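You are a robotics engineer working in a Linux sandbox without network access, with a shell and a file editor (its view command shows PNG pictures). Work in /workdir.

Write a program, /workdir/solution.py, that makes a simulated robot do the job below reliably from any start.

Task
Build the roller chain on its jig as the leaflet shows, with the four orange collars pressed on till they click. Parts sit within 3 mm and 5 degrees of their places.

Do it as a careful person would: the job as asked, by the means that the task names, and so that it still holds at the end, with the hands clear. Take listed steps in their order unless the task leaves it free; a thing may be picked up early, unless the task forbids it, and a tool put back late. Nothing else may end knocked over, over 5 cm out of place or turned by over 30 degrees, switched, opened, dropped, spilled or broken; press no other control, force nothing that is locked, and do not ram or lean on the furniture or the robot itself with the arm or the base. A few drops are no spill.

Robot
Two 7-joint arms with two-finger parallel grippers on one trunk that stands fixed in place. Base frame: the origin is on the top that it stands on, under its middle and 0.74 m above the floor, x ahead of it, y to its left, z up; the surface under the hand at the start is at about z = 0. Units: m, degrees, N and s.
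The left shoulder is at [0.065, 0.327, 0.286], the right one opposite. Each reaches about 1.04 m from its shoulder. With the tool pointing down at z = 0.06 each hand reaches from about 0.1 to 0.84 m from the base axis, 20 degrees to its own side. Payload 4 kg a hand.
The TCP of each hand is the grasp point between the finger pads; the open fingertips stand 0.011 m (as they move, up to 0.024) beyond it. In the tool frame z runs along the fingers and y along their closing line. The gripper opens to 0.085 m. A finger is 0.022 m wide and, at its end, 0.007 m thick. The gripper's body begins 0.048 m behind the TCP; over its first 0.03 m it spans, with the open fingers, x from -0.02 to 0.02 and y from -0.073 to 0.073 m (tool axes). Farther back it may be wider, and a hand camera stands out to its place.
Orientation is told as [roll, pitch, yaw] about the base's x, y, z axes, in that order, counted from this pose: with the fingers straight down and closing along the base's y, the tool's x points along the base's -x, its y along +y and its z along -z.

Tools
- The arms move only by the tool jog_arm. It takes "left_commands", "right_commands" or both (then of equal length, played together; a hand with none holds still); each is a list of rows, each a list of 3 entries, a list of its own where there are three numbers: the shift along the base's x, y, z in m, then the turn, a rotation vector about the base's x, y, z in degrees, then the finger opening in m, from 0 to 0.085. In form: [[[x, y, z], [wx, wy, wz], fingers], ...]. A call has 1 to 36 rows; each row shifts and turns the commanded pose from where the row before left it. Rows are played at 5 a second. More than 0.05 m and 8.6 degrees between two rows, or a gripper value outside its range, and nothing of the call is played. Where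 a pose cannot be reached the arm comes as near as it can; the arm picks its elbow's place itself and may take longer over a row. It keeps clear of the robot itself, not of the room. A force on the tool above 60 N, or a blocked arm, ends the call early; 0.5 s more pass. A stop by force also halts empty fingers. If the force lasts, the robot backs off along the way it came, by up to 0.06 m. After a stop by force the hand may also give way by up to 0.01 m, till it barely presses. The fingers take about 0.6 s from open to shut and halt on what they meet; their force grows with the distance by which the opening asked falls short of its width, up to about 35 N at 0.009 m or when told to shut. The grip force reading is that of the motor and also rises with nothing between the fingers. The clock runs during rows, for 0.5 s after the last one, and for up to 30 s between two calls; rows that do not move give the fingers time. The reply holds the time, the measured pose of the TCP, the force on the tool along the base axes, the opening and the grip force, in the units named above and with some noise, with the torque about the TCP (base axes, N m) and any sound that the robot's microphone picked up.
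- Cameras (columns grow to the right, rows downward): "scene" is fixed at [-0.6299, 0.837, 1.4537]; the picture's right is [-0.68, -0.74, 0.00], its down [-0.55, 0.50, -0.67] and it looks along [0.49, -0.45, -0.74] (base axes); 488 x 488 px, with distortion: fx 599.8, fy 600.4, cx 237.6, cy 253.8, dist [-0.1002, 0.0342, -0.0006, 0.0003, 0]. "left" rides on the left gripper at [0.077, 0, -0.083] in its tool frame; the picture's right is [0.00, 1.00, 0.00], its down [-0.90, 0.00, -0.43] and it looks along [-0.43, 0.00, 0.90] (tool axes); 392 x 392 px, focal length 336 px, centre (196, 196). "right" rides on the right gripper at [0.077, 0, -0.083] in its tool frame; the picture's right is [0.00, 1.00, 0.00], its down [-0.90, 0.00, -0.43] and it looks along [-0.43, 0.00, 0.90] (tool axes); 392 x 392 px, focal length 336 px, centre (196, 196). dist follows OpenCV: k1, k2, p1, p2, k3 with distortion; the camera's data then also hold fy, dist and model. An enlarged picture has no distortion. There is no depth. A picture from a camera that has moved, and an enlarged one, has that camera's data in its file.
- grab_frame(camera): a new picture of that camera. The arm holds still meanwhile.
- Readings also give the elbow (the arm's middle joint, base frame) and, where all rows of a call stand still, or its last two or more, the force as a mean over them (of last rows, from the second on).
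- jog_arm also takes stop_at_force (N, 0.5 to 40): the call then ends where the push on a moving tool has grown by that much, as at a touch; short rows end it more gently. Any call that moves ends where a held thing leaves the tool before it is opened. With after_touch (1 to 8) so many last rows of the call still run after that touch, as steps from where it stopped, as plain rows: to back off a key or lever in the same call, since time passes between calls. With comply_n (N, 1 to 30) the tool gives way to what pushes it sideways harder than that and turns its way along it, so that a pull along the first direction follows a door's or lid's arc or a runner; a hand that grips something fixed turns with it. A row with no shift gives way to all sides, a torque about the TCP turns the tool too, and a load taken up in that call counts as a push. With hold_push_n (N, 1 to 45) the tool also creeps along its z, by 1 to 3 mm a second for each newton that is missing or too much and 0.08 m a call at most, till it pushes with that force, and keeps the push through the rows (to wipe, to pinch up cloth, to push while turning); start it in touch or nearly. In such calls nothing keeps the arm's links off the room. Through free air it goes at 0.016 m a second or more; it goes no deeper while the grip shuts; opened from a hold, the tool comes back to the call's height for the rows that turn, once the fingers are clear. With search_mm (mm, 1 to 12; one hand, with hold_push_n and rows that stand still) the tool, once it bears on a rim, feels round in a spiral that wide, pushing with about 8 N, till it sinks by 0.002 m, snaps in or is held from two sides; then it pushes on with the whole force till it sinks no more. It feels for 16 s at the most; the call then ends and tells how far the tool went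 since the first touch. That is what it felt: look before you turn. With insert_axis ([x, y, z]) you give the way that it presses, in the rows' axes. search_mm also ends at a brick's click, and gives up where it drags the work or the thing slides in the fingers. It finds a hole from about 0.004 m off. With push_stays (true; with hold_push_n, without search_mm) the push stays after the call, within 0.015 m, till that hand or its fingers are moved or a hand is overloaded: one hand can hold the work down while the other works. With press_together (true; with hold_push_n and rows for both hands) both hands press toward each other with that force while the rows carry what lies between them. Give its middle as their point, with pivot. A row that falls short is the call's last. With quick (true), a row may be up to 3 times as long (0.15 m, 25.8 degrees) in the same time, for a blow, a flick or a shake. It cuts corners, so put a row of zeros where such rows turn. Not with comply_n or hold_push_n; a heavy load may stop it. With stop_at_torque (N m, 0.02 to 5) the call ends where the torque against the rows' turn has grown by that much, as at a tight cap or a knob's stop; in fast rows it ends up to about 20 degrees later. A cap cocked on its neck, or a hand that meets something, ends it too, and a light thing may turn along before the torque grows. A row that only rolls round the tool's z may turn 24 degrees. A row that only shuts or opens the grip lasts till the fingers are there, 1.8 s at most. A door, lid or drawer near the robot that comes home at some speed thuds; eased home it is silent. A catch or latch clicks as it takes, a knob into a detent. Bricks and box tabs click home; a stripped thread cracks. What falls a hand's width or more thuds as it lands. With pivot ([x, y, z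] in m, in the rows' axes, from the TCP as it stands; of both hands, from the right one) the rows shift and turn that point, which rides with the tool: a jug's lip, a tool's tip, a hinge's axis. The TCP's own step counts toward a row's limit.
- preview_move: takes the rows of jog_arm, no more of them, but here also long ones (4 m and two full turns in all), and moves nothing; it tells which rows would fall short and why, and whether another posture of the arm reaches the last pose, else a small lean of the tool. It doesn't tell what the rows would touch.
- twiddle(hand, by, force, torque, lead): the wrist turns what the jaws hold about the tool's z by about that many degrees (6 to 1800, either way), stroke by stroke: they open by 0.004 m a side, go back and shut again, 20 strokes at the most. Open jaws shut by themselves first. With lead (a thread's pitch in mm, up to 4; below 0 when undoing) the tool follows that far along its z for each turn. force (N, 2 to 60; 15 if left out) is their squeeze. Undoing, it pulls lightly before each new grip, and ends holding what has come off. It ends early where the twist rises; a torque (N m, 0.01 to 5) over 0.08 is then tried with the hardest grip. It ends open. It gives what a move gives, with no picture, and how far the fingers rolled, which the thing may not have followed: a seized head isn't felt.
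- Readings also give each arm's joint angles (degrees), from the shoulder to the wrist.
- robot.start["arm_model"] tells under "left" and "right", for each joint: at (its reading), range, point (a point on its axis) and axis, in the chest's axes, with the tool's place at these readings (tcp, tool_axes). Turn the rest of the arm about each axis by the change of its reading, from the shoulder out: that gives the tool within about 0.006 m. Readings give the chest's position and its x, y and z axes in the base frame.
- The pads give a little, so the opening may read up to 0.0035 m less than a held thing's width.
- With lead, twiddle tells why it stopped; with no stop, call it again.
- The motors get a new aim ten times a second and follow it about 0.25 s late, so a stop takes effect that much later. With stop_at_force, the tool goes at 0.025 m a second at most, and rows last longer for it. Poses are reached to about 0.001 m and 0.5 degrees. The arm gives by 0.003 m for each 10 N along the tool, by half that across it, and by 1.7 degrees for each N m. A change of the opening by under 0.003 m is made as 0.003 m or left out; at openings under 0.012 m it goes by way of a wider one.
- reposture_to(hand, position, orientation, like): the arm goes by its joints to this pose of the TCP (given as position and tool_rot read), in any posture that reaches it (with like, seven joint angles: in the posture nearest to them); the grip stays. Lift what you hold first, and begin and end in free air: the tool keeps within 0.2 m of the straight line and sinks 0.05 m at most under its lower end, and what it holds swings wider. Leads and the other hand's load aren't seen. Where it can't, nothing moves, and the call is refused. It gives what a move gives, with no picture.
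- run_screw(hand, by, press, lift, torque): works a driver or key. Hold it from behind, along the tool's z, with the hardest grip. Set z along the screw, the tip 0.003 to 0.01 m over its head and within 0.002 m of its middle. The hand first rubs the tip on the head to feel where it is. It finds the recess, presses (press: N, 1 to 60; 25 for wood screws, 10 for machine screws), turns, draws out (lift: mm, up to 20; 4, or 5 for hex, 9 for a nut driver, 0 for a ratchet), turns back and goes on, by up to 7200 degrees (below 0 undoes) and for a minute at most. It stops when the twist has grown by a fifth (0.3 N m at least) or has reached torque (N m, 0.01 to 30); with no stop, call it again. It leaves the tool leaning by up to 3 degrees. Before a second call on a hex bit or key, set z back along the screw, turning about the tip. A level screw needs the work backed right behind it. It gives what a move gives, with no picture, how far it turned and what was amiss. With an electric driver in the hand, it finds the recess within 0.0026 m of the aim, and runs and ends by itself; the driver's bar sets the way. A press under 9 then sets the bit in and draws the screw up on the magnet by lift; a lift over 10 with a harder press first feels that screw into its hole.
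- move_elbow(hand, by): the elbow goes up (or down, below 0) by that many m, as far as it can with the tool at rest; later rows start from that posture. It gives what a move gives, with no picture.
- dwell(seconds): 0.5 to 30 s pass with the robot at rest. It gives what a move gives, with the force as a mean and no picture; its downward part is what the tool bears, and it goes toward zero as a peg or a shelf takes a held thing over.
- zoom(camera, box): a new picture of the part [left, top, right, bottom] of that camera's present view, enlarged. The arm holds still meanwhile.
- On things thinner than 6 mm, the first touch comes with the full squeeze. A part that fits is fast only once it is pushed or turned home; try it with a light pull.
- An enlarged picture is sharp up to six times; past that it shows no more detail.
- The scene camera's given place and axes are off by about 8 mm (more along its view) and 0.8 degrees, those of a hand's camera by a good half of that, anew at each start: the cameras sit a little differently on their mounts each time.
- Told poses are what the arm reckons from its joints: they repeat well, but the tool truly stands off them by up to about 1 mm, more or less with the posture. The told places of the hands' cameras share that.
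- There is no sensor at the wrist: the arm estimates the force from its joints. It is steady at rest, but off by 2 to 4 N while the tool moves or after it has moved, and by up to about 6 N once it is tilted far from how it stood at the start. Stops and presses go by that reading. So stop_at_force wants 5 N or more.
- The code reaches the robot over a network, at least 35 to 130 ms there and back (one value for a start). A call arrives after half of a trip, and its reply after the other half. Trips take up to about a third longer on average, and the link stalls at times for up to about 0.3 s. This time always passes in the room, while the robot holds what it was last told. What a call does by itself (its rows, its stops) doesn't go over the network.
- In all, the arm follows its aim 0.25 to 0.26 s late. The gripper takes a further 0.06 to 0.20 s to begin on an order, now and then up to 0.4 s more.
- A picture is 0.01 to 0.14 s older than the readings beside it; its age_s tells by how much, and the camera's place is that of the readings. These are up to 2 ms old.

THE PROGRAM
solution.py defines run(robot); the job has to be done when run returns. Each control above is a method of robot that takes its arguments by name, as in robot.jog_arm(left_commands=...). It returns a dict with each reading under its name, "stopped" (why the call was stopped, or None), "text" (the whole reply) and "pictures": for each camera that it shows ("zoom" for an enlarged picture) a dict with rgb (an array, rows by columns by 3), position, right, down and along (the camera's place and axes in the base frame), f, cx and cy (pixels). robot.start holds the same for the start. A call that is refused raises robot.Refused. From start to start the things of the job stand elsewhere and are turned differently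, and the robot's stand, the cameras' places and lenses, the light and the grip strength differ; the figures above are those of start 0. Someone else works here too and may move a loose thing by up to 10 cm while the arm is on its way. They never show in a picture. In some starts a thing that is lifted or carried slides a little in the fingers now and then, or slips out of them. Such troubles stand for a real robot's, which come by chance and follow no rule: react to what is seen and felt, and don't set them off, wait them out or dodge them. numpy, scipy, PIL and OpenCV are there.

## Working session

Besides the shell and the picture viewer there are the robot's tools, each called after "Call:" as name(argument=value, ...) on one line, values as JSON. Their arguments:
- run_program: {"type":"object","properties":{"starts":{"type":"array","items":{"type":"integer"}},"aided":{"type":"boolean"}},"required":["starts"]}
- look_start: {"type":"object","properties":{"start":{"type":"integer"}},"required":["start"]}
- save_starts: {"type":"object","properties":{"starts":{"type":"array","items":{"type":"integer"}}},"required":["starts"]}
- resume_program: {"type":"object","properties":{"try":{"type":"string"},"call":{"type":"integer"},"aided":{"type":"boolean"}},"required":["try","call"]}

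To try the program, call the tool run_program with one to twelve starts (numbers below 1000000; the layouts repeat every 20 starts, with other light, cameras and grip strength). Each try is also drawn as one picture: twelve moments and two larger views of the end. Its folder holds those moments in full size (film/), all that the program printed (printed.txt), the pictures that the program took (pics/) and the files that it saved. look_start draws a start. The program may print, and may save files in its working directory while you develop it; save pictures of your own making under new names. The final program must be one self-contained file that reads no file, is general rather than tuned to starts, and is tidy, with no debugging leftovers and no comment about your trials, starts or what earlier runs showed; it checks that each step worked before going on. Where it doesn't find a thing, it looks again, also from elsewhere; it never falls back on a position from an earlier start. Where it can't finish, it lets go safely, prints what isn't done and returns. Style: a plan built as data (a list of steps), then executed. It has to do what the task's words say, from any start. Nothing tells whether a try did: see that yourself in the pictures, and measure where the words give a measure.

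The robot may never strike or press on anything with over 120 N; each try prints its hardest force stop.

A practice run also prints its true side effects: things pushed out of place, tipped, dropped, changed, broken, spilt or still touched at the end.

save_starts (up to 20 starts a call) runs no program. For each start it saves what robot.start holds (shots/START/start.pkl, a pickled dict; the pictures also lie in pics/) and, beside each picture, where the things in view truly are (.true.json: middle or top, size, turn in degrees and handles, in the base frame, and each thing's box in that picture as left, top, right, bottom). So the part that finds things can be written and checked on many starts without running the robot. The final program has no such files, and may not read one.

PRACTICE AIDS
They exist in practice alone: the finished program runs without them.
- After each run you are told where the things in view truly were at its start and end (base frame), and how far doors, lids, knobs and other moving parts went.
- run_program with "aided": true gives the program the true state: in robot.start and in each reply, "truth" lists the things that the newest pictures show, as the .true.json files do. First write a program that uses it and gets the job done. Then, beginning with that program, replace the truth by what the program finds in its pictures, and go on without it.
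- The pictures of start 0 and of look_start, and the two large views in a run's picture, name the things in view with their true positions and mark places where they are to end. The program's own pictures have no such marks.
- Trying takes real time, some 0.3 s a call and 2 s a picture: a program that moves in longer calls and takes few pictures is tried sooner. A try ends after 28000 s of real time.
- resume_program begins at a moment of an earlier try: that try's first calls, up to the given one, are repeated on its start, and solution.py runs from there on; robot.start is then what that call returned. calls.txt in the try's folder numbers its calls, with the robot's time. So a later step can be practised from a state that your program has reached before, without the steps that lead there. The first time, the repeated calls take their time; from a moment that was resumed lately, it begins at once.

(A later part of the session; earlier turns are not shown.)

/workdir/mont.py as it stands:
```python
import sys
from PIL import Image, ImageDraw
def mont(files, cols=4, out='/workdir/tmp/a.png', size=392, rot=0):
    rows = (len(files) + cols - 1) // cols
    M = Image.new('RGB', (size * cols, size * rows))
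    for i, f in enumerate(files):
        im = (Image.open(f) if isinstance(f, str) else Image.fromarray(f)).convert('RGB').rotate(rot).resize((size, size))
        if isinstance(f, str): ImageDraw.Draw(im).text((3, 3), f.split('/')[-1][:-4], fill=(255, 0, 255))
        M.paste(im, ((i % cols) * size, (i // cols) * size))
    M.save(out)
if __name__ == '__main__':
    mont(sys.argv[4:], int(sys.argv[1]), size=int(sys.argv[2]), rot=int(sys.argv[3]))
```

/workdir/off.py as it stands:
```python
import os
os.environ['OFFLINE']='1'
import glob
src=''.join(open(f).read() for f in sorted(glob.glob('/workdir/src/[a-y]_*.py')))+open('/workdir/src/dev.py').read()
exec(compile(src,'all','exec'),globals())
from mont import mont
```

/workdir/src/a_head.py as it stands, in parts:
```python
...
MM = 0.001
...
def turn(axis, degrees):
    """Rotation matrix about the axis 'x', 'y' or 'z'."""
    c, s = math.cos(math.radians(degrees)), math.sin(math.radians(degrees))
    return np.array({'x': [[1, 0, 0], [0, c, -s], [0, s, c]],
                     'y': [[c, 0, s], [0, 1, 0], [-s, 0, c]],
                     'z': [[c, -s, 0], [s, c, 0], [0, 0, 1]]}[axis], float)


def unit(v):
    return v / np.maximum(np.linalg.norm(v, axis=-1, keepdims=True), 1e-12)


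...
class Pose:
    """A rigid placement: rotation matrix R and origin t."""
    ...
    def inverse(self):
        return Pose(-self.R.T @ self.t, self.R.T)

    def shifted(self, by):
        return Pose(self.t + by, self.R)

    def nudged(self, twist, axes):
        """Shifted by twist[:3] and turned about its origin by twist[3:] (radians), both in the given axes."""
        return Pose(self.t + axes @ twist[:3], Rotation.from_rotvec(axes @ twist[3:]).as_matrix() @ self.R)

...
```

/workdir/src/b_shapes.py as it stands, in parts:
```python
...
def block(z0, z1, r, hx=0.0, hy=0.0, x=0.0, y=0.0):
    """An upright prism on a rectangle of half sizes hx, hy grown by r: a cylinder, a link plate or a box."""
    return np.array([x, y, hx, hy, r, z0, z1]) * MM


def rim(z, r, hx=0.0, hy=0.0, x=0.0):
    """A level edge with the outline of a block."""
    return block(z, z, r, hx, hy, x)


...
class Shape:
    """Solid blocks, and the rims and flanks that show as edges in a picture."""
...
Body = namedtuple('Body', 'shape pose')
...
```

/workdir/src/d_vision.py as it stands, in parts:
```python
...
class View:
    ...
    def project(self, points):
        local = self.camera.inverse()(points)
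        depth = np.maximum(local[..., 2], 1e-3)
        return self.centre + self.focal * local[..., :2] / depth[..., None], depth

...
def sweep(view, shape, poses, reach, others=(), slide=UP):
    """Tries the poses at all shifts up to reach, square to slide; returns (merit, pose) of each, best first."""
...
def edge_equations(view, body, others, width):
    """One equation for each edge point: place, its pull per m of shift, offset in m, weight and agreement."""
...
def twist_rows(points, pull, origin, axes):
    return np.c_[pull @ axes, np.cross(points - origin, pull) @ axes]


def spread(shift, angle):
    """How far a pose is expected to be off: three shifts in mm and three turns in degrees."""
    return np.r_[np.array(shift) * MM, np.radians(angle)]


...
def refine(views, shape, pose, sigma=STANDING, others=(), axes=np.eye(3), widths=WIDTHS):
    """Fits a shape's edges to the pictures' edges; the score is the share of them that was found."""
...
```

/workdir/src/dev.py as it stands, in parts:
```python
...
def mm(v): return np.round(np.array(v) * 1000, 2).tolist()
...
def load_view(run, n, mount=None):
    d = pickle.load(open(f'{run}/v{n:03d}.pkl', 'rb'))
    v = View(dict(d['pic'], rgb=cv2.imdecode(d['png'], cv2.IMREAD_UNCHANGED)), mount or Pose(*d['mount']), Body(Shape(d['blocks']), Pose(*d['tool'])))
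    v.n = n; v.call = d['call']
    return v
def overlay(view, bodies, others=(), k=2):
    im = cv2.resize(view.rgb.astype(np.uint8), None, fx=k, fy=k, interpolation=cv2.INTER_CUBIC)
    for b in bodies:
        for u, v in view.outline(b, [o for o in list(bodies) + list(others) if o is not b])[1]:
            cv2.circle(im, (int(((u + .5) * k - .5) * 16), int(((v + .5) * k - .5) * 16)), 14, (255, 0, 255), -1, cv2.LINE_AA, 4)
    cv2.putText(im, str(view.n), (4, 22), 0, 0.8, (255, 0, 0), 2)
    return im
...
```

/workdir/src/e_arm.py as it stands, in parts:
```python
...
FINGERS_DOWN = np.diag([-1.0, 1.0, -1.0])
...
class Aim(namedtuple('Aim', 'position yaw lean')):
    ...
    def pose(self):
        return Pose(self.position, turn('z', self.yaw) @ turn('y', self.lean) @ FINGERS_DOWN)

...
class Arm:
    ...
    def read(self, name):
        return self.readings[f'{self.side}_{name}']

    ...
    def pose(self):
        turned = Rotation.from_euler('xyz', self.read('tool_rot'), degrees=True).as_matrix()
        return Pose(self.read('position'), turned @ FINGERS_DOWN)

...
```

View /workdir/tmp/a.png

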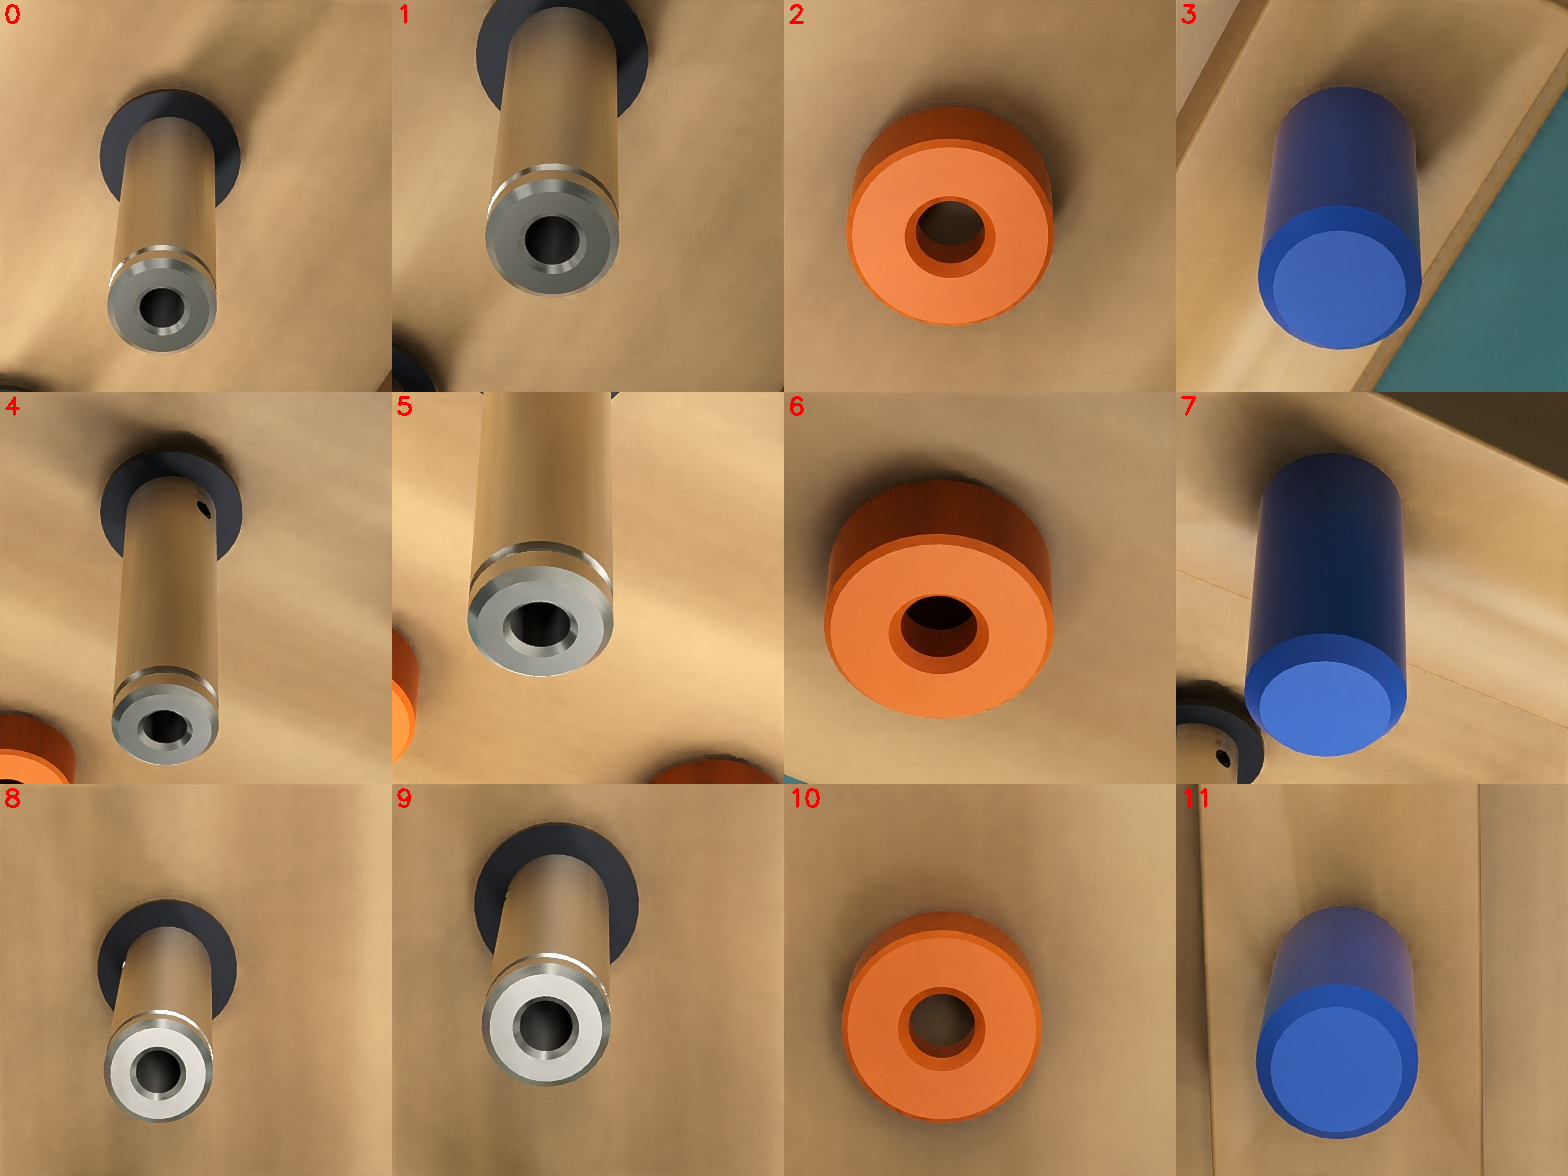

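View /workdir/tmp/b.png

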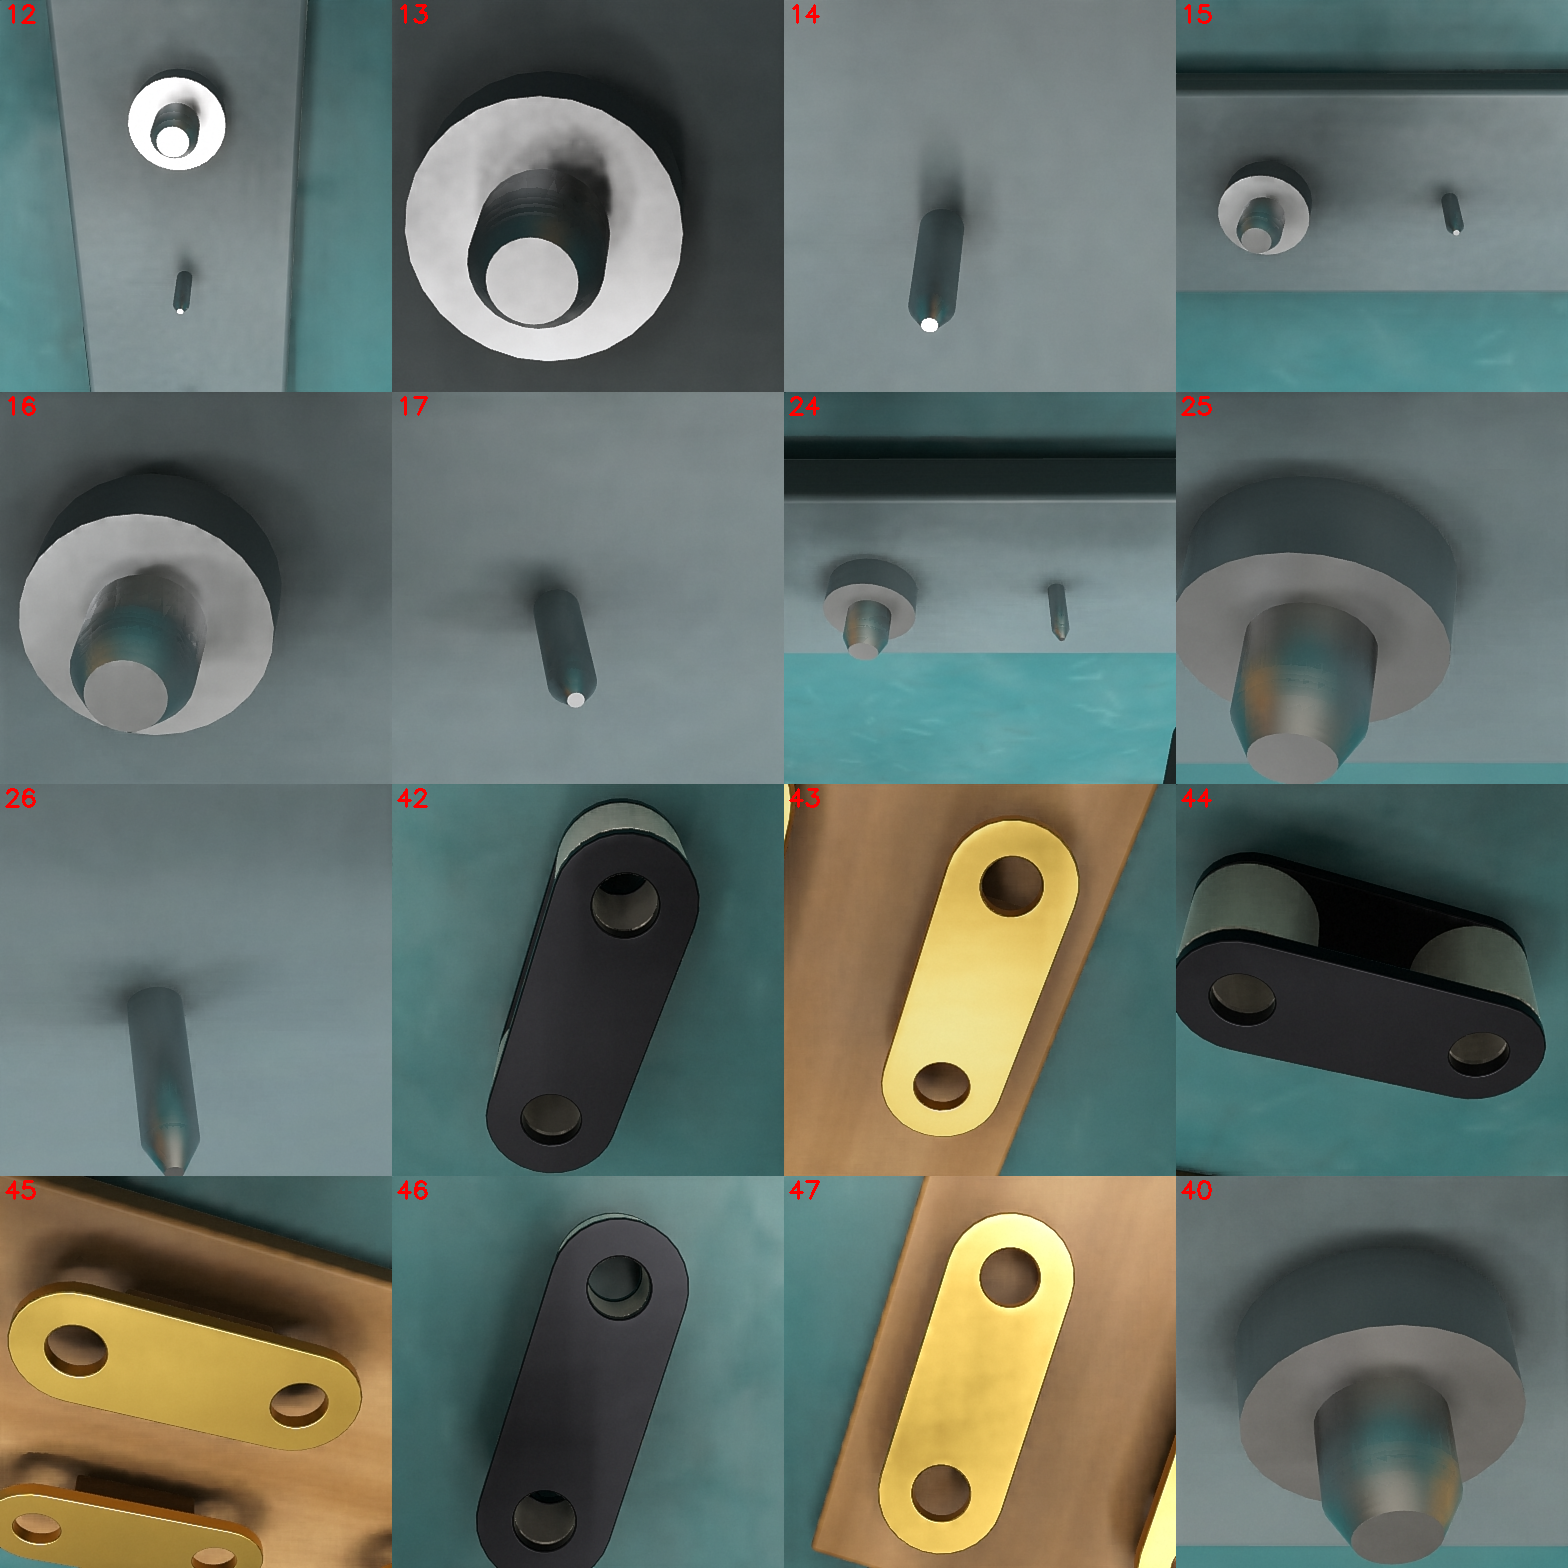

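```bash
cd /workdir && cat > t1.py <<'E'
exec(open('off.py').read())
from scipy.optimize import least_squares
R='runs/010_start11'
obs={'pin':[(1,160,238),(5,149,231),(9,154,242)],'collar':[(2,166,236),(6,155,239),(10,158,244)],'peg':[(3,163,289),(7,149,316),(11,161,287)],
'post':[(13,140,281),(16,125,304),(25,116,368),(12,173,142)],'sh':[(13,152,228),(16,147,232),(25,139,246),(12,177,123)],'spike':[(14,145,325),(17,183,308),(26,174,387),(12,180,311)]}
P0={'pin':(.363,.363,.058),'collar':(.308,.361,.019),'peg':(.423,.373,.066),'post':(.27,.145,.039),'sh':(.27,.145,.02),'spike':(.27,.095,.03)}
V={n:load_view(R,n) for o in obs.values() for n,_,_ in o}
def f(x):
    m=Pose().nudged(x[:6]*1e-3,np.eye(3)); r=[]
    for i,(k,o) in enumerate(obs.items()):
        p=np.array(P0[k])+x[6+3*i:9+3*i]*1e-3
        for n,u,v in o:
            V[n].camera=V[n].told*m
            px,d=V[n].project(p); r+=list((px-(u,v))*d/V[n].focal*1000)
    return np.r_[r,x[:3]/30,x[3:6]/80]
s=least_squares(f,np.zeros(24)); print(s.x[:6]); print(s.fun.round(2))
for i,k in enumerate(obs): print(k,np.array(P0[k])*1000+s.x[6+3*i:9+3*i])
for n in range(48):
    v=load_view(R,n); print(n,mm(v.gripper.pose.t),Rotation.from_matrix(v.gripper.pose.R@FINGERS_DOWN).as_euler('xyz',degrees=True).round(1),round(v.focal), v.centre)
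E
python3 t1.py
```

```text
[ 3.9754 -1.7163  5.0672  6.683  -0.3853  1.2506]
[ 0.12  0.03  0.04 -0.    0.14 -0.01 -0.1  -0.11  0.15  0.03 -0.08  0.11  0.08 -0.23  0.18  0.16 -0.05  0.    0.02  0.02  0.03 -0.04 -0.01  0.04 -0.03 -0.04
 -0.07  0.08  0.06 -0.08 -0.26 -0.08 -0.08  0.13 -0.05  0.01  0.01 -0.09 -0.08 -0.   -0.02  0.07  0.13 -0.06  0.17  0.08 -0.    0.02]
pin [363.5105 363.3799  57.2006]
collar [308.6156 361.7684  18.4512]
peg [423.212  374.0107  65.8853]
post [270.6942 145.4465  39.2099]
sh [270.5475 145.4845  25.9935]
spike [270.464   95.605   35.2241]
0 [363.9, 362.8, 124.5] [ -0.1  -0.2 -60.1] 1497 [200.  244.5]
1 [363.9, 362.8, 124.5] [ -0.1  -0.2 -60.1] 1830 [206.4 162.8]
2 [307.6, 361.1, 99.7] [ -0.1  -0.2 -60.1] 1830 [195.5 222.7]
3 [422.4, 372.5, 125.7] [ -0.2   0.2 -60.1] 1733 [190.3 174.9]
4 [362.8, 363.3, 124.0] [  -0.1  -19.9 -150.2] 1344 [195.5 435.5]
5 [362.8, 363.3, 124.0] [  -0.1  -19.9 -150.2] 1830 [190.1 369.7]
6 [307.4, 360.8, 100.6] [   0.2  -20.4 -150.3] 1830 [200.9 505.8]
7 [422.8, 372.7, 124.3] [   0.2  -20.2 -150.4] 1568 [200.2 377.5]
8 [362.5, 362.7, 124.8] [-0.2 14.8 89.7] 1550 [197.8  64.1]
9 [362.5, 362.7, 124.8] [-0.2 14.8 89.7] 1830 [200.9 -22.3]
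10 [308.3, 361.2, 100.0] [ 0.1 15.3 90.3] 1830 [195.5  21.3]
11 [423.1, 372.8, 124.2] [-0.1 14.9 90.3] 1756 [198.1  -5.7]
12 [280.1, 119.3, 100.5] [  0.    0.  -89.7] 640 [231.7 199.3]
13 [280.1, 119.3, 100.5] [  0.    0.  -89.7] 1830 [309.8 445.9]
14 [280.1, 119.3, 100.5] [  0.    0.  -89.7] 1830 [293.5   4.9]
15 [280.6, 120.2, 99.6] [  0.    0.1 179.9] 655 [196.5 161.4]
16 [280.6, 120.2, 99.6] [  0.    0.1 179.9] 1830 [451.4  86.6]
17 [280.6, 120.2, 99.6] [  0.    0.1 179.9] 1830 [-49.5 113.8]
18 [279.6, 119.2, 100.3] [ 0.2 -0.3 90.1] 640 [163.2 195.5]
19 [279.6, 119.2, 100.3] [ 0.2 -0.3 90.1] 1830 [108.4 -33.2]
20 [279.6, 119.2, 100.3] [ 0.2 -0.3 90.1] 1830 [ 97.5 451.4]
21 [280.5, 120.3, 250.0] [-0.1 -0.1 89.8] 1126 [157.  431.7]
22 [279.8, 119.5, 249.1] [   0.     0.2 -120.1] 1126 [227.3 408.3]
23 [210.4, 120.0, 120.0] [   0.1    0.2 -179.8] 613 [196.4 356.9]
24 [280.6, 120.2, 80.0] [  0.1 -25.  179.9] 549 [195.5 213.5]
25 [280.6, 120.2, 80.0] [  0.1 -25.  179.9] 1668 [470.9 227.8]
26 [280.6, 120.2, 80.0] [  0.1 -25.  179.9] 1830 [-98.5 277.2]
27 [280.7, -80.2, 99.9] [  0.2   0.3 -90. ] 640 [235.5 195.5]
28 [280.7, -80.2, 99.9] [  0.2   0.3 -90. ] 1830 [304.4 -33.2]
29 [280.7, -80.2, 99.9] [  0.2   0.3 -90. ] 1830 [315.3 451.4]
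30 [279.7, -80.4, 99.9] [   0.     0.4 -179.9] 655 [198.4 163.3]
31 [279.7, -80.4, 99.9] [   0.     0.4 -179.9] 1830 [-49.5  92.1]
32 [279.7, -80.4, 99.9] [   0.     0.4 -179.9] 1830 [451.4 119.3]
33 [280.8, -79.6, 100.1] [ 0.1 -0.2 89.9] 640 [157.4 199.3]
34 [280.8, -79.6, 100.1] [ 0.1 -0.2 89.9] 1805 [ 80.  439.8]
35 [280.8, -79.6, 100.1] [ 0.1 -0.2 89.9] 1830 [97.5 -0.5]
36 [279.9, -80.7, 250.1] [ 0.3  0.  90. ] 1126 [167. 425.]
37 [280.0, -80.2, 250.0] [   0.1    0.  -120. ] 1136 [229.3 411.8]
38 [210.3, -80.0, 120.1] [  0.2  -0.2 180. ] 610 [197.3 355.2]
39 [279.8, -80.1, 80.6] [ -0.1 -24.8 180. ] 547 [196.3 215.8]
40 [279.8, -80.1, 80.6] [ -0.1 -24.8 180. ] 1668 [-74.9 237.7]
41 [279.8, -80.1, 80.6] [ -0.1 -24.8 180. ] 1830 [494.9 288.1]
42 [379.2, -383.6, 105.1] [  0.1  -0.1 -90. ] 828 [199.2 221.4]
43 [287.7, -251.1, 111.6] [  0.1  -0.1 -89.6] 823 [195.5 217.6]
44 [379.6, -382.9, 104.9] [  0.3 -25.  179.8] 724 [197.7 350.6]
45 [288.1, -250.9, 112.3] [  0.4 -25.1 179.7] 724 [197.7 354.9]
46 [379.1, -382.9, 104.4] [ 0.4 20.3 90.3] 861 [199.3  84. ]
47 [287.8, -250.9, 111.7] [-0.1 20.1 90.1] 861 [196.8  86.6]
```

```bash
cd /workdir && cat > t2.py <<'E'
exec(open('off.py').read())
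R='runs/010_start11'
info,truth=pickle.load(open(R+'/info.pkl','rb'))
V=[load_view(R,n) for n in range(48)]
mount={'left':Pose().nudged(np.array([3.9754,-1.7163,5.0672,6.683,-0.3853,1.2506])*1e-3,np.eye(3)),'right':Pose()}
# features: name -> [kind, r, z0, z1, hx, hy, x]
F={'pin':dict(top=['r',4.8,58],cham=['r',6,57],bore=['r',2.4,57.3],borec=['r',3.1,58],head=['r',9.5,12],headb=['r',9.5,10],foot=['r',6,12],side=['f',6,13,52]),
 'collar':dict(top=['r',9.4,19],cham=['r',10,18.4],bot=['r',10,10],hole=['r',3.5,18.3],holec=['r',4.2,19],holeb=['r',3.5,16],side=['f',10,10,18.4]),
 'peg':dict(top=['r',6.2,66],cham=['r',7.5,64.7],bot=['r',7.5,36],side=['f',7.5,36,64.7]),
 'postL':dict(top=['r',3.6,39],sh=['r',11,26],shb=['r',11,20],foot=['r',5.5,26],side=['f',5.5,26,33],shs=['f',11,20,26]),
 'spikeL':dict(top=['r',0.7,35],side=['f',2,20,32],foot=['r',2,20]),
 'link':dict(top=['r',14,31,0,25],topb=['r',14,28,0,25],h1=['r',6.7,31,0,0,0,25],h2=['r',6.7,31,0,0,0,-25],bot=['r',14,0,0,25],bott=['r',14,3,0,25],r1=['f',12.5,3,28,0,0,25],r2=['f',12.5,3,28,0,0,-25]),
 'plate':dict(top=['r',14,24,0,25],bot=['r',14,20,0,25],h1=['r',6.7,24,0,0,0,25],h2=['r',6.7,24,0,0,0,-25],h1b=['r',6.7,20,0,0,0,25]),
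 'barL':dict(top=['r',0,20,0,160,32],bot=['r',0,0,0,160,32])}
import copy
for k in ('post','spike','bar'): F[k+'R']=copy.deepcopy(F[k+'L'])
for o in F.values():
    for f in o.values(): f+= [0]*(7-len(f))
def ring(z0,z1,r0,r1,x=0,n=12): return [block(z0,z1,(r1-r0)/2,x=x+(r0+r1)/2*math.cos(a),y=(r0+r1)/2*math.sin(a)) for a in np.arange(n)*2*math.pi/n]
solid={'pin':[block(10,12,9.3),block(12,56.8,5.8)],'collar':[block(10,15.5,9.8)]+ring(10,18.2,3.8,9.8),'peg':[block(36,64.5,7.3)],'post':[block(20,25.6,10.8),block(26,33,5.3),block(33,38.6,3.6)],'spike':[block(20,32,1.8)],
 'link':[block(0,2.8,13.8,25),block(28.3,30.7,13.8,25),block(3,28,12.2,x=25),block(3,28,12.2,x=-25)],'plate':[block(20.2,23.7,7,y=0,hx=10,hy=6.8)]+ring(20.2,23.7,7,13.8,25)+ring(20.2,23.7,7,13.8,-25),'bar':[block(0,19.5,0,159.5,31.5)]}
def P(x,y,yaw=0): return Pose((x*MM,y*MM,0),turn('z',yaw))
pose=dict(pin=P(363.5,363.4),collar=P(308.6,361.8),peg=P(423.2,374),postL=P(270.6,145.5),spikeL=P(270.5,95.6),postR=P(270,-105),spikeR=P(270,-55),link=P(379,-383,-107),plate=P(288,-251,-107),barL=P(270.5,20.5,-90),barR=P(270,20,-90))
def objs(n):
    _,side,tag,_=info[n]; S=side[0].upper()
    return {'jig':['post'+S,'spike'+S,'bar'+S],'post':['post'+S],'spike':['spike'+S],'pintop':['pin']}.get(tag,[tag])
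def shape_of(o,fs):
    blk=solid[o.rstrip('LR')]
    return Shape(blk,[rim(f[2],f[1],f[4],f[5],f[6]) for f in fs if f[0]=='r'],[block(f[2],f[3],f[1],x=f[6]) for f in fs if f[0]=='f'],spacing=0.6*MM if not o.startswith('bar') else 1.5*MM)
def setcam():
    for n,v in enumerate(V): v.camera=v.told*mount[info[n][1]]
# coarse right mount
from scipy.optimize import least_squares
ob=[]
for n in range(27,42):
    if info[n][2]=='jig':
        m,p=sweep(V[n],shape_of('postR',F['postR'].values()),[pose['postR']],0.012)[0]
        ob.append((n,V[n].project(p((0,0,0.026)))[0])); 
def f(x):
    m=Pose().nudged(x[:6]*1e-3,np.eye(3)); r=[]
    for n,uv in ob:
        V[n].camera=V[n].told*m; px,d=V[n].project(np.array([.27,-.105,.026])+x[6:]*1e-3); r+=list((px-uv)*d/V[n].focal*1000)
    return np.r_[r,x[:3]/30,x[3:6]/80,x[8]]
s=least_squares(f,np.zeros(9),loss='soft_l1',f_scale=0.3); print(s.x,s.fun.round(2))
mount['right']=Pose().nudged(s.x[:6]*1e-3,np.eye(3)); setcam()
pose['postR']=pose['postR'].shifted(np.r_[s.x[6:8],0]*1e-3);pose['spikeR']=pose['spikeR'].shifted(np.r_[s.x[6:8],0]*1e-3)
names=['mleft','mright']; idx={}; N=0
def add(k,n):
    global N; idx[k]=slice(N,N+n); N+=n
add('left',6);add('right',6)
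for o in F:
    add(o,6)
    for k in F[o]: add((o,k),2)
for n in range(48): add(n,3)
jit={n:np.zeros(3) for n in range(48)}
for it,width in enumerate([1.0,0.8,0.6,0.5,0.4,0.3,0.3,0.25,0.25,0.25]):
    H=np.zeros((N,N)); g=np.zeros(N); stats={}
    setcam()
    for n,v in enumerate(V):
        v.camera=v.camera.shifted(jit[n])
        for o in objs(n):
            for k,f in F[o].items():
                oth=[Body(shape_of(q,[]),pose[q]) for q in objs(n) if q!=o and not q.startswith('bar')]
                pts,pull,off,w,ag=edge_equations(v,Body(shape_of(o,[f]),pose[o]),oth,width*MM)
                if not len(pts): continue
                J=np.zeros((len(pts),N))
                J[:,idx[o]]=twist_rows(pts,pull,pose[o].t,np.eye(3))
                J[:,idx[info[n][1]]]=-twist_rows(pts,pull,v.camera.t,v.told.R)
                J[:,idx[n]]=-pull
                loc=pose[o].inverse()(pts); q=loc[:,:2]-(f[6]*MM,0); h=np.array([f[4],f[5]])*MM
                nrm=unit(q-np.clip(q,-h+1e-7*(h>0),h-1e-7*(h>0))); nrm=np.c_[nrm,np.zeros(len(q))]@pose[o].R.T
                J[:,idx[(o,k)]]=np.c_[(pull*nrm).sum(1),pull[:,2]*(f[0]=='r')]
                W=w/(0.25*MM)**2; H+=(J.T*W)@J; g+=(J.T*W)@off
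                stats.setdefault((o,k),[]).append(ag)
    pri=np.zeros(N)
    for k,s in idx.items():
        if k in mount: pri[s]=1/spread((20,)*3,(3,)*3)**2
        elif k in F: pri[s]=1/spread((20,20,1e-4),(1e-4,1e-4,5 if k in('link','plate','barL','barR') else 1e-4))**2
        elif isinstance(k,int): pri[s]=1/(0.05*MM)**2; g[s]-=jit[k]*pri[s]
        else: pri[s]=1/((0.02 if it<2 else 0.5)*MM)**2
    for o,z in (('pin',58),('collar',19),('peg',66),('link',31),('plate',24)): pri[idx[(o,'top')].start+1]=1/(0.01*MM)**2
    d=np.linalg.solve(H+np.diag(pri),g)
    for k,s in idx.items():
        if k in mount: mount[k]=mount[k].nudged(d[s],np.eye(3))
        elif k in F: pose[k]=pose[k].nudged(d[s],np.eye(3))
        elif isinstance(k,int): jit[k]+=d[s]
        else: F[k[0]][k[1]][1]+=d[s][0]/MM; F[k[0]][k[1]][2]+=d[s][1]/MM
for k,m in mount.items(): print(k,mm(m.t),Rotation.from_matrix(m.R).as_rotvec(degrees=True))
for o in F:
    print(o,mm(pose[o].t),round(pose[o].yaw,2))
    for k,f in F[o].items():
        a=np.concatenate(stats.get((o,k),[[0]])); print('    %-6s r %.2f z %.2f   n %d  score %.2f'%(k,f[1],f[2],len(a),a.mean()))
print({n:mm(j) for n,j in jit.items() if np.abs(j).max()>0.12*MM})
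pickle.dump({k:(m.t,m.R) for k,m in mount.items()},open('tmp/mount11.pkl','wb'))
mont([overlay(V[n],[Body(shape_of(o,F[o].values()),pose[o]) for o in objs(n)]) for n in (4,5,6,7,25,26,24,44,45)],3,size=520)
E
time python3 t2.py
```

```text
[ 1.6058 -2.1799 10.0403 -1.3985 -3.1218 21.5065 -0.6232 -0.5256  0.1094] [-0.05  0.76 -1.   -0.36  1.21  1.92 -0.   -0.22  0.04  0.16  0.08 -0.01 -0.07 -2.65  0.05 -0.07  0.33 -0.02 -0.04  0.27  0.11]
left [4.17, -2.36, 5.04] [ 0.1454 -0.0608  0.0756]
right [0.53, -1.53, 8.56] [0.0962 0.2373 0.0618]
pin [363.59, 363.36, 0.0] -0.0
    top    r 5.17 z 58.01   n 336  score 0.86
    cham   r 5.97 z 57.18   n 384  score 0.92
    bore   r 2.42 z 57.43   n 144  score 0.99
    borec  r 3.05 z 58.08   n 192  score 0.85
    head   r 9.57 z 13.62   n 358  score 0.93
    headb  r 9.42 z 12.89   n 354  score 0.69
    foot   r 5.99 z 14.51   n 184  score 0.94
    side   r 5.98 z 13.00   n 489  score 0.91
collar [308.64, 361.8, -0.0] 0.0
    top    r 9.41 z 19.00   n 300  score 0.97
    cham   r 10.02 z 18.33   n 312  score 0.96
    bot    r 10.02 z 10.31   n 170  score 0.90
    hole   r 3.33 z 17.88   n 108  score 0.99
    holec  r 4.36 z 18.99   n 132  score 0.98
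    holeb  r 3.66 z 16.60   n 81  score 0.52
    side   r 9.99 z 10.00   n 54  score 0.96
peg [423.24, 373.95, -0.0] 0.0
    top    r 6.00 z 66.01   n 192  score 0.89
    cham   r 7.50 z 63.95   n 220  score 0.96
    bot    r 7.54 z 35.88   n 136  score 0.90
    side   r 7.50 z 36.00   n 186  score 0.96
postL [270.61, 145.38, 0.0] 0.0
    top    r 3.73 z 39.03   n 432  score 0.83
    sh     r 11.97 z 26.87   n 1299  score 0.76
    shb    r 11.35 z 22.34   n 821  score 0.16
    foot   r 5.72 z 26.94   n 409  score 0.71
    side   r 5.69 z 26.00   n 154  score 0.90
    shs    r 11.65 z 20.00   n 131  score 0.26
spikeL [270.49, 95.43, 0.0] 0.0
    top    r 0.78 z 35.25   n 126  score 0.88
    side   r 2.27 z 20.00   n 286  score 0.96
    foot   r 2.39 z 20.07   n 192  score 0.50
link [379.36, -383.12, -0.0] -106.46
    top    r 13.91 z 30.98   n 606  score 0.59
    topb   r 14.05 z 27.72   n 326  score 0.58
    h1     r 6.50 z 30.98   n 204  score 0.77
    h2     r 6.41 z 30.98   n 204  score 0.34
    bot    r 13.85 z -0.06   n 303  score 0.47
    bott   r 13.95 z 3.93   n 334  score 0.50
    r1     r 12.62 z 3.00   n 21  score 0.13
    r2     r 12.94 z 3.00   n 51  score 0.55
plate [288.13, -251.75, 0.0] -107.07
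    top    r 13.84 z 24.01   n 684  score 0.66
    bot    r 13.80 z 20.13   n 395  score 0.53
    h1     r 6.54 z 24.24   n 204  score 0.55
    h2     r 6.40 z 23.97   n 204  score 0.31
    h1b    r 6.66 z 20.48   n 145  score 0.82
barL [270.49, 19.52, -0.0] -89.99
    top    r -0.04 z 18.97   n 536  score 0.28
    bot    r -0.01 z 0.25   n 112  score 0.41
postR [270.17, -105.63, 0.0] 0.0
    top    r 3.74 z 38.93   n 438  score 0.94
    sh     r 12.04 z 26.84   n 1362  score 0.97
    shb    r 11.54 z 22.17   n 897  score 0.17
    foot   r 5.66 z 26.81   n 404  score 0.80
    side   r 5.65 z 26.00   n 154  score 0.99
    shs    r 11.96 z 20.00   n 132  score 0.88
spikeR [268.92, -55.31, -0.0] -0.0
    top    r 0.51 z 34.98   n 124  score 0.51
    side   r 2.27 z 20.00   n 286  score 0.38
    foot   r 2.38 z 20.12   n 194  score 0.24
barR [268.6, 20.18, -0.0] -89.09
    top    r -0.02 z 19.76   n 507  score 0.21
    bot    r -0.01 z -0.39   n 102  score 0.23
{7: [0.01, -0.14, 0.05]}
real	0m9.411s
user	0m15.716s
sys	0m0.296s
```

View /workdir/tmp/a.png

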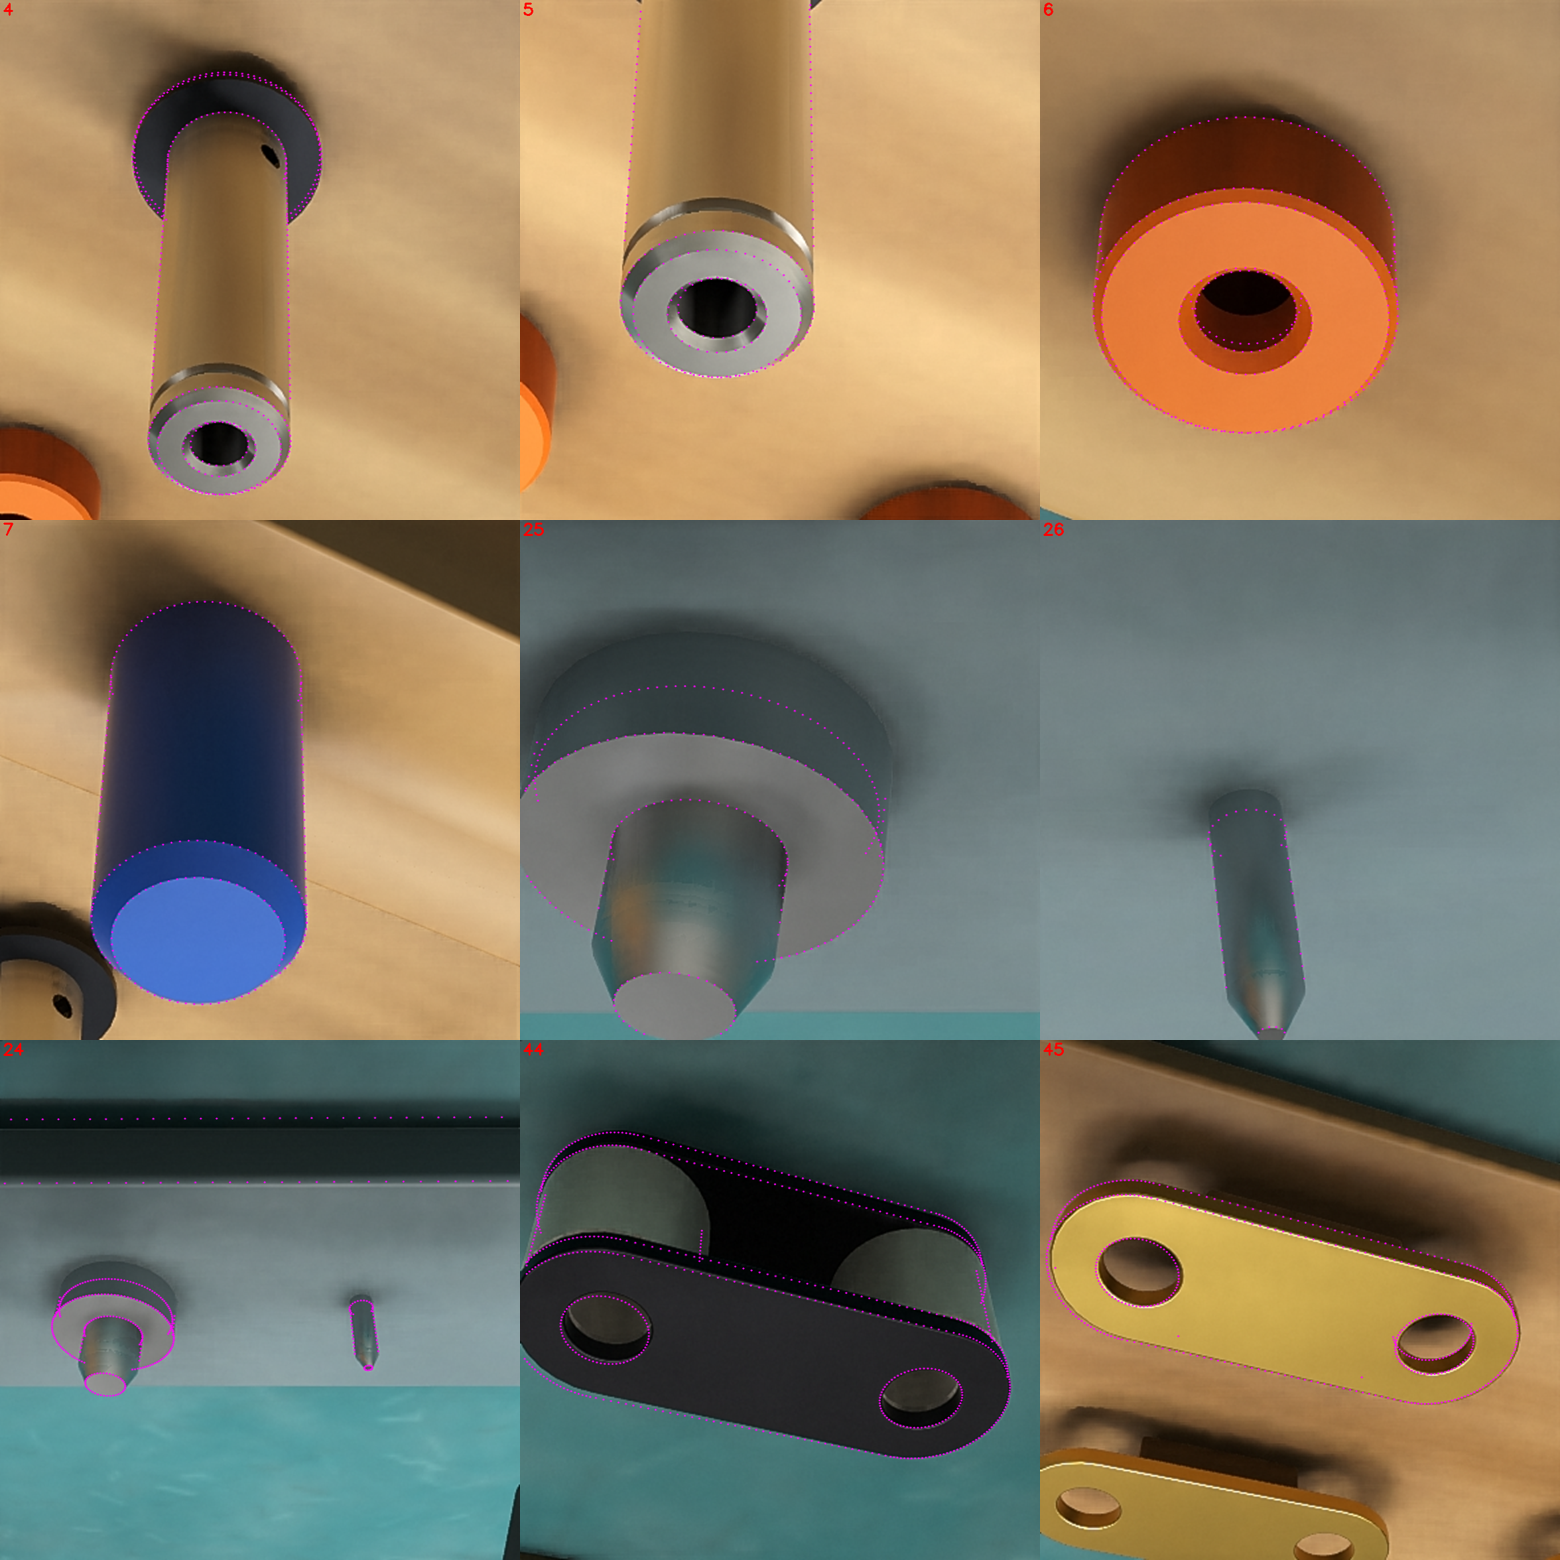

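```bash
cd /workdir && python3 - <<'E'
s=open('t2.py').read()
s=s.replace("head=['r',9.5,12],headb=['r',9.5,10],foot=['r',6,12],side=['f',6,13,52]","head=['r',9.5,14],headb=['r',9.5,10.5],foot=['r',6,14.5],side=['f',6,15,52],g1=['r',6,55.2],g2=['r',6,53.5]")
s=s.replace("sh=['r',11,26],shb=['r',11,20],foot=['r',5.5,26],side=['f',5.5,26,33],shs=['f',11,20,26]","sh=['r',12,26.8],shb=['r',12,18],foot=['r',5.7,26.8],side=['f',5.7,27,33],shs=['f',12,18,26.5]")
s=s.replace("side=['f',2,20,32],foot=['r',2,20]","side=['f',2.25,18,31],foot=['r',2.25,18]")
s=s.replace("top=['r',0,20,0,160,32]","top=['r',0,18,0,160,32]").replace("block(0,19.5,0,159.5,31.5)","block(0,17.5,0,159.5,31.5)")
s=s.replace("block(20,25.6,10.8)","block(18,26.5,11.8)").replace("block(20,32,1.8)","block(18,32,2)").replace("block(10,12,9.3)","block(10,13.7,9.3)")
s=s.replace("topb=['r',14,28,0,25]","topb=['r',14,27,0,25]").replace("bott=['r',14,3,0,25]","bott=['r',14,4,0,25]").replace("'f',12.5,3,28","'f',13,4,27").replace("block(28.3,30.7","block(27.2,30.7").replace("block(0,2.8","block(0,3.8").replace("12.2,x","12.8,x")
s=s.replace("m,p=sweep(V[n],shape_of('postR',F['postR'].values()),[pose['postR']],0.012)[0]\n        ob.append((n,V[n].project(p((0,0,0.026)))[0])); ","m,p=sweep(V[n],shape_of('postR',F['postR'].values()),[pose['postR']],0.012)[0]\n        p=refine([V[n]],shape_of('postR',F['postR'].values()),p,spread((5,5,10),(.1,.1,.1))).pose; ob.append((n,V[n].project(p((0,0,0.0268)))[0])); ").replace("[.27,-.105,.026]","[.27,-.105,.0268]")
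s=s.replace("enumerate([1.0,0.8,0.6,0.5,0.4,0.3,0.3,0.25,0.25,0.25])","enumerate([1.5,1.5,1.0,1.0,0.8,0.6,0.5,0.4,0.3,0.3,0.25,0.25,0.25])").replace("it<2","it<6")
open('t2.py','w').write(s)
E
python3 t2.py
```

```text
[ 0.4852 -1.5997  8.41    1.5147  4.6681 -0.8627  0.226  -0.654  -0.0046] [ 0.07 -0.01 -0.18 -0.04  0.08  0.02 -0.01 -0.09  0.02  0.1  -0.02 -0.02  0.02  0.04  0.02 -0.05  0.28  0.02  0.06 -0.01 -0.  ]
left [4.16, -2.75, 4.99] [ 0.0184 -0.0599  0.0592]
right [0.54, -1.62, 8.22] [ 0.0663  0.2519 -0.0141]
pin [363.59, 363.37, 0.0] -0.0
    top    r 5.17 z 57.99   n 336  score 0.86
    cham   r 5.98 z 57.14   n 384  score 0.92
    bore   r 2.43 z 57.39   n 144  score 0.99
    borec  r 3.06 z 58.05   n 192  score 0.85
    head   r 9.52 z 14.47   n 362  score 0.93
    headb  r 9.25 z 11.85   n 200  score 0.74
    foot   r 5.96 z 14.58   n 183  score 0.94
    side   r 5.98 z 15.00   n 469  score 0.91
    g1     r 5.96 z 55.19   n 236  score 0.90
    g2     r 6.03 z 54.09   n 230  score 0.94
collar [308.65, 361.82, 0.0] 0.0
    top    r 9.42 z 19.02   n 300  score 0.97
    cham   r 10.02 z 18.34   n 312  score 0.96
    bot    r 10.02 z 10.32   n 169  score 0.90
    hole   r 3.34 z 17.89   n 108  score 0.99
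    holec  r 4.37 z 19.00   n 132  score 0.98
    holeb  r 3.64 z 16.48   n 81  score 0.51
    side   r 10.00 z 10.00   n 54  score 0.96
peg [423.24, 373.96, -0.0] 0.0
    top    r 6.01 z 66.03   n 192  score 0.91
    cham   r 7.51 z 63.90   n 218  score 0.96
    bot    r 7.52 z 35.82   n 135  score 0.90
    side   r 7.51 z 36.00   n 186  score 0.96
postL [270.61, 145.45, 0.0] 0.0
    top    r 3.73 z 38.96   n 432  score 0.96
    sh     r 12.04 z 26.87   n 1345  score 0.96
    shb    r 11.98 z 18.09   n 705  score 0.69
    foot   r 5.69 z 26.85   n 408  score 0.77
    side   r 5.68 z 27.00   n 132  score 0.96
    shs    r 11.97 z 18.00   n 194  score 0.85
spikeL [270.49, 95.46, 0.0] 0.0
    top    r 0.77 z 35.17   n 126  score 0.96
    side   r 2.27 z 18.00   n 308  score 0.95
    foot   r 2.29 z 18.27   n 183  score 0.81
link [379.83, -383.52, -0.0] -107.43
    top    r 13.93 z 30.91   n 611  score 0.87
    topb   r 13.95 z 27.72   n 319  score 0.89
    h1     r 6.62 z 30.72   n 204  score 0.85
    h2     r 6.54 z 30.96   n 204  score 0.87
    bot    r 13.83 z 0.57   n 297  score 0.84
    bott   r 13.77 z 4.85   n 276  score 0.72
    r1     r 13.08 z 4.00   n 31  score 0.49
    r2     r 13.14 z 4.00   n 50  score 0.47
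plate [288.25, -252.18, -0.0] -107.35
    top    r 13.61 z 23.95   n 684  score 0.95
    bot    r 13.63 z 20.02   n 306  score 0.72
    h1     r 6.51 z 24.02   n 204  score 1.00
    h2     r 6.52 z 24.01   n 204  score 1.00
    h1b    r 6.38 z 20.44   n 152  score 0.76
barL [270.05, 19.53, -0.0] -90.25
    top    r -0.11 z 17.26   n 537  score 0.59
    bot    r -0.00 z 0.14   n 111  score 0.56
postR [270.21, -105.7, 0.0] -0.0
    top    r 3.75 z 38.95   n 438  score 0.94
    sh     r 12.06 z 26.85   n 1366  score 0.97
    shb    r 12.00 z 18.03   n 706  score 0.60
    foot   r 5.68 z 26.82   n 404  score 0.81
    side   r 5.66 z 27.00   n 132  score 0.99
    shs    r 12.00 z 18.00   n 198  score 0.86
spikeR [270.25, -55.67, 0.0] -0.0
    top    r 0.77 z 35.18   n 132  score 0.97
    side   r 2.26 z 18.00   n 308  score 0.98
    foot   r 2.30 z 18.22   n 180  score 0.88
barR [270.14, 20.27, -0.0] -89.97
    top    r -0.12 z 17.15   n 513  score 0.61
    bot    r -0.01 z -0.80   n 102  score 0.55
{7: [0.0, -0.14, 0.06], 15: [0.25, 0.06, -0.1], 22: [-0.04, -0.12, 0.03], 30: [0.04, 0.13, -0.03], 31: [-0.04, 0.13, 0.0]}
```

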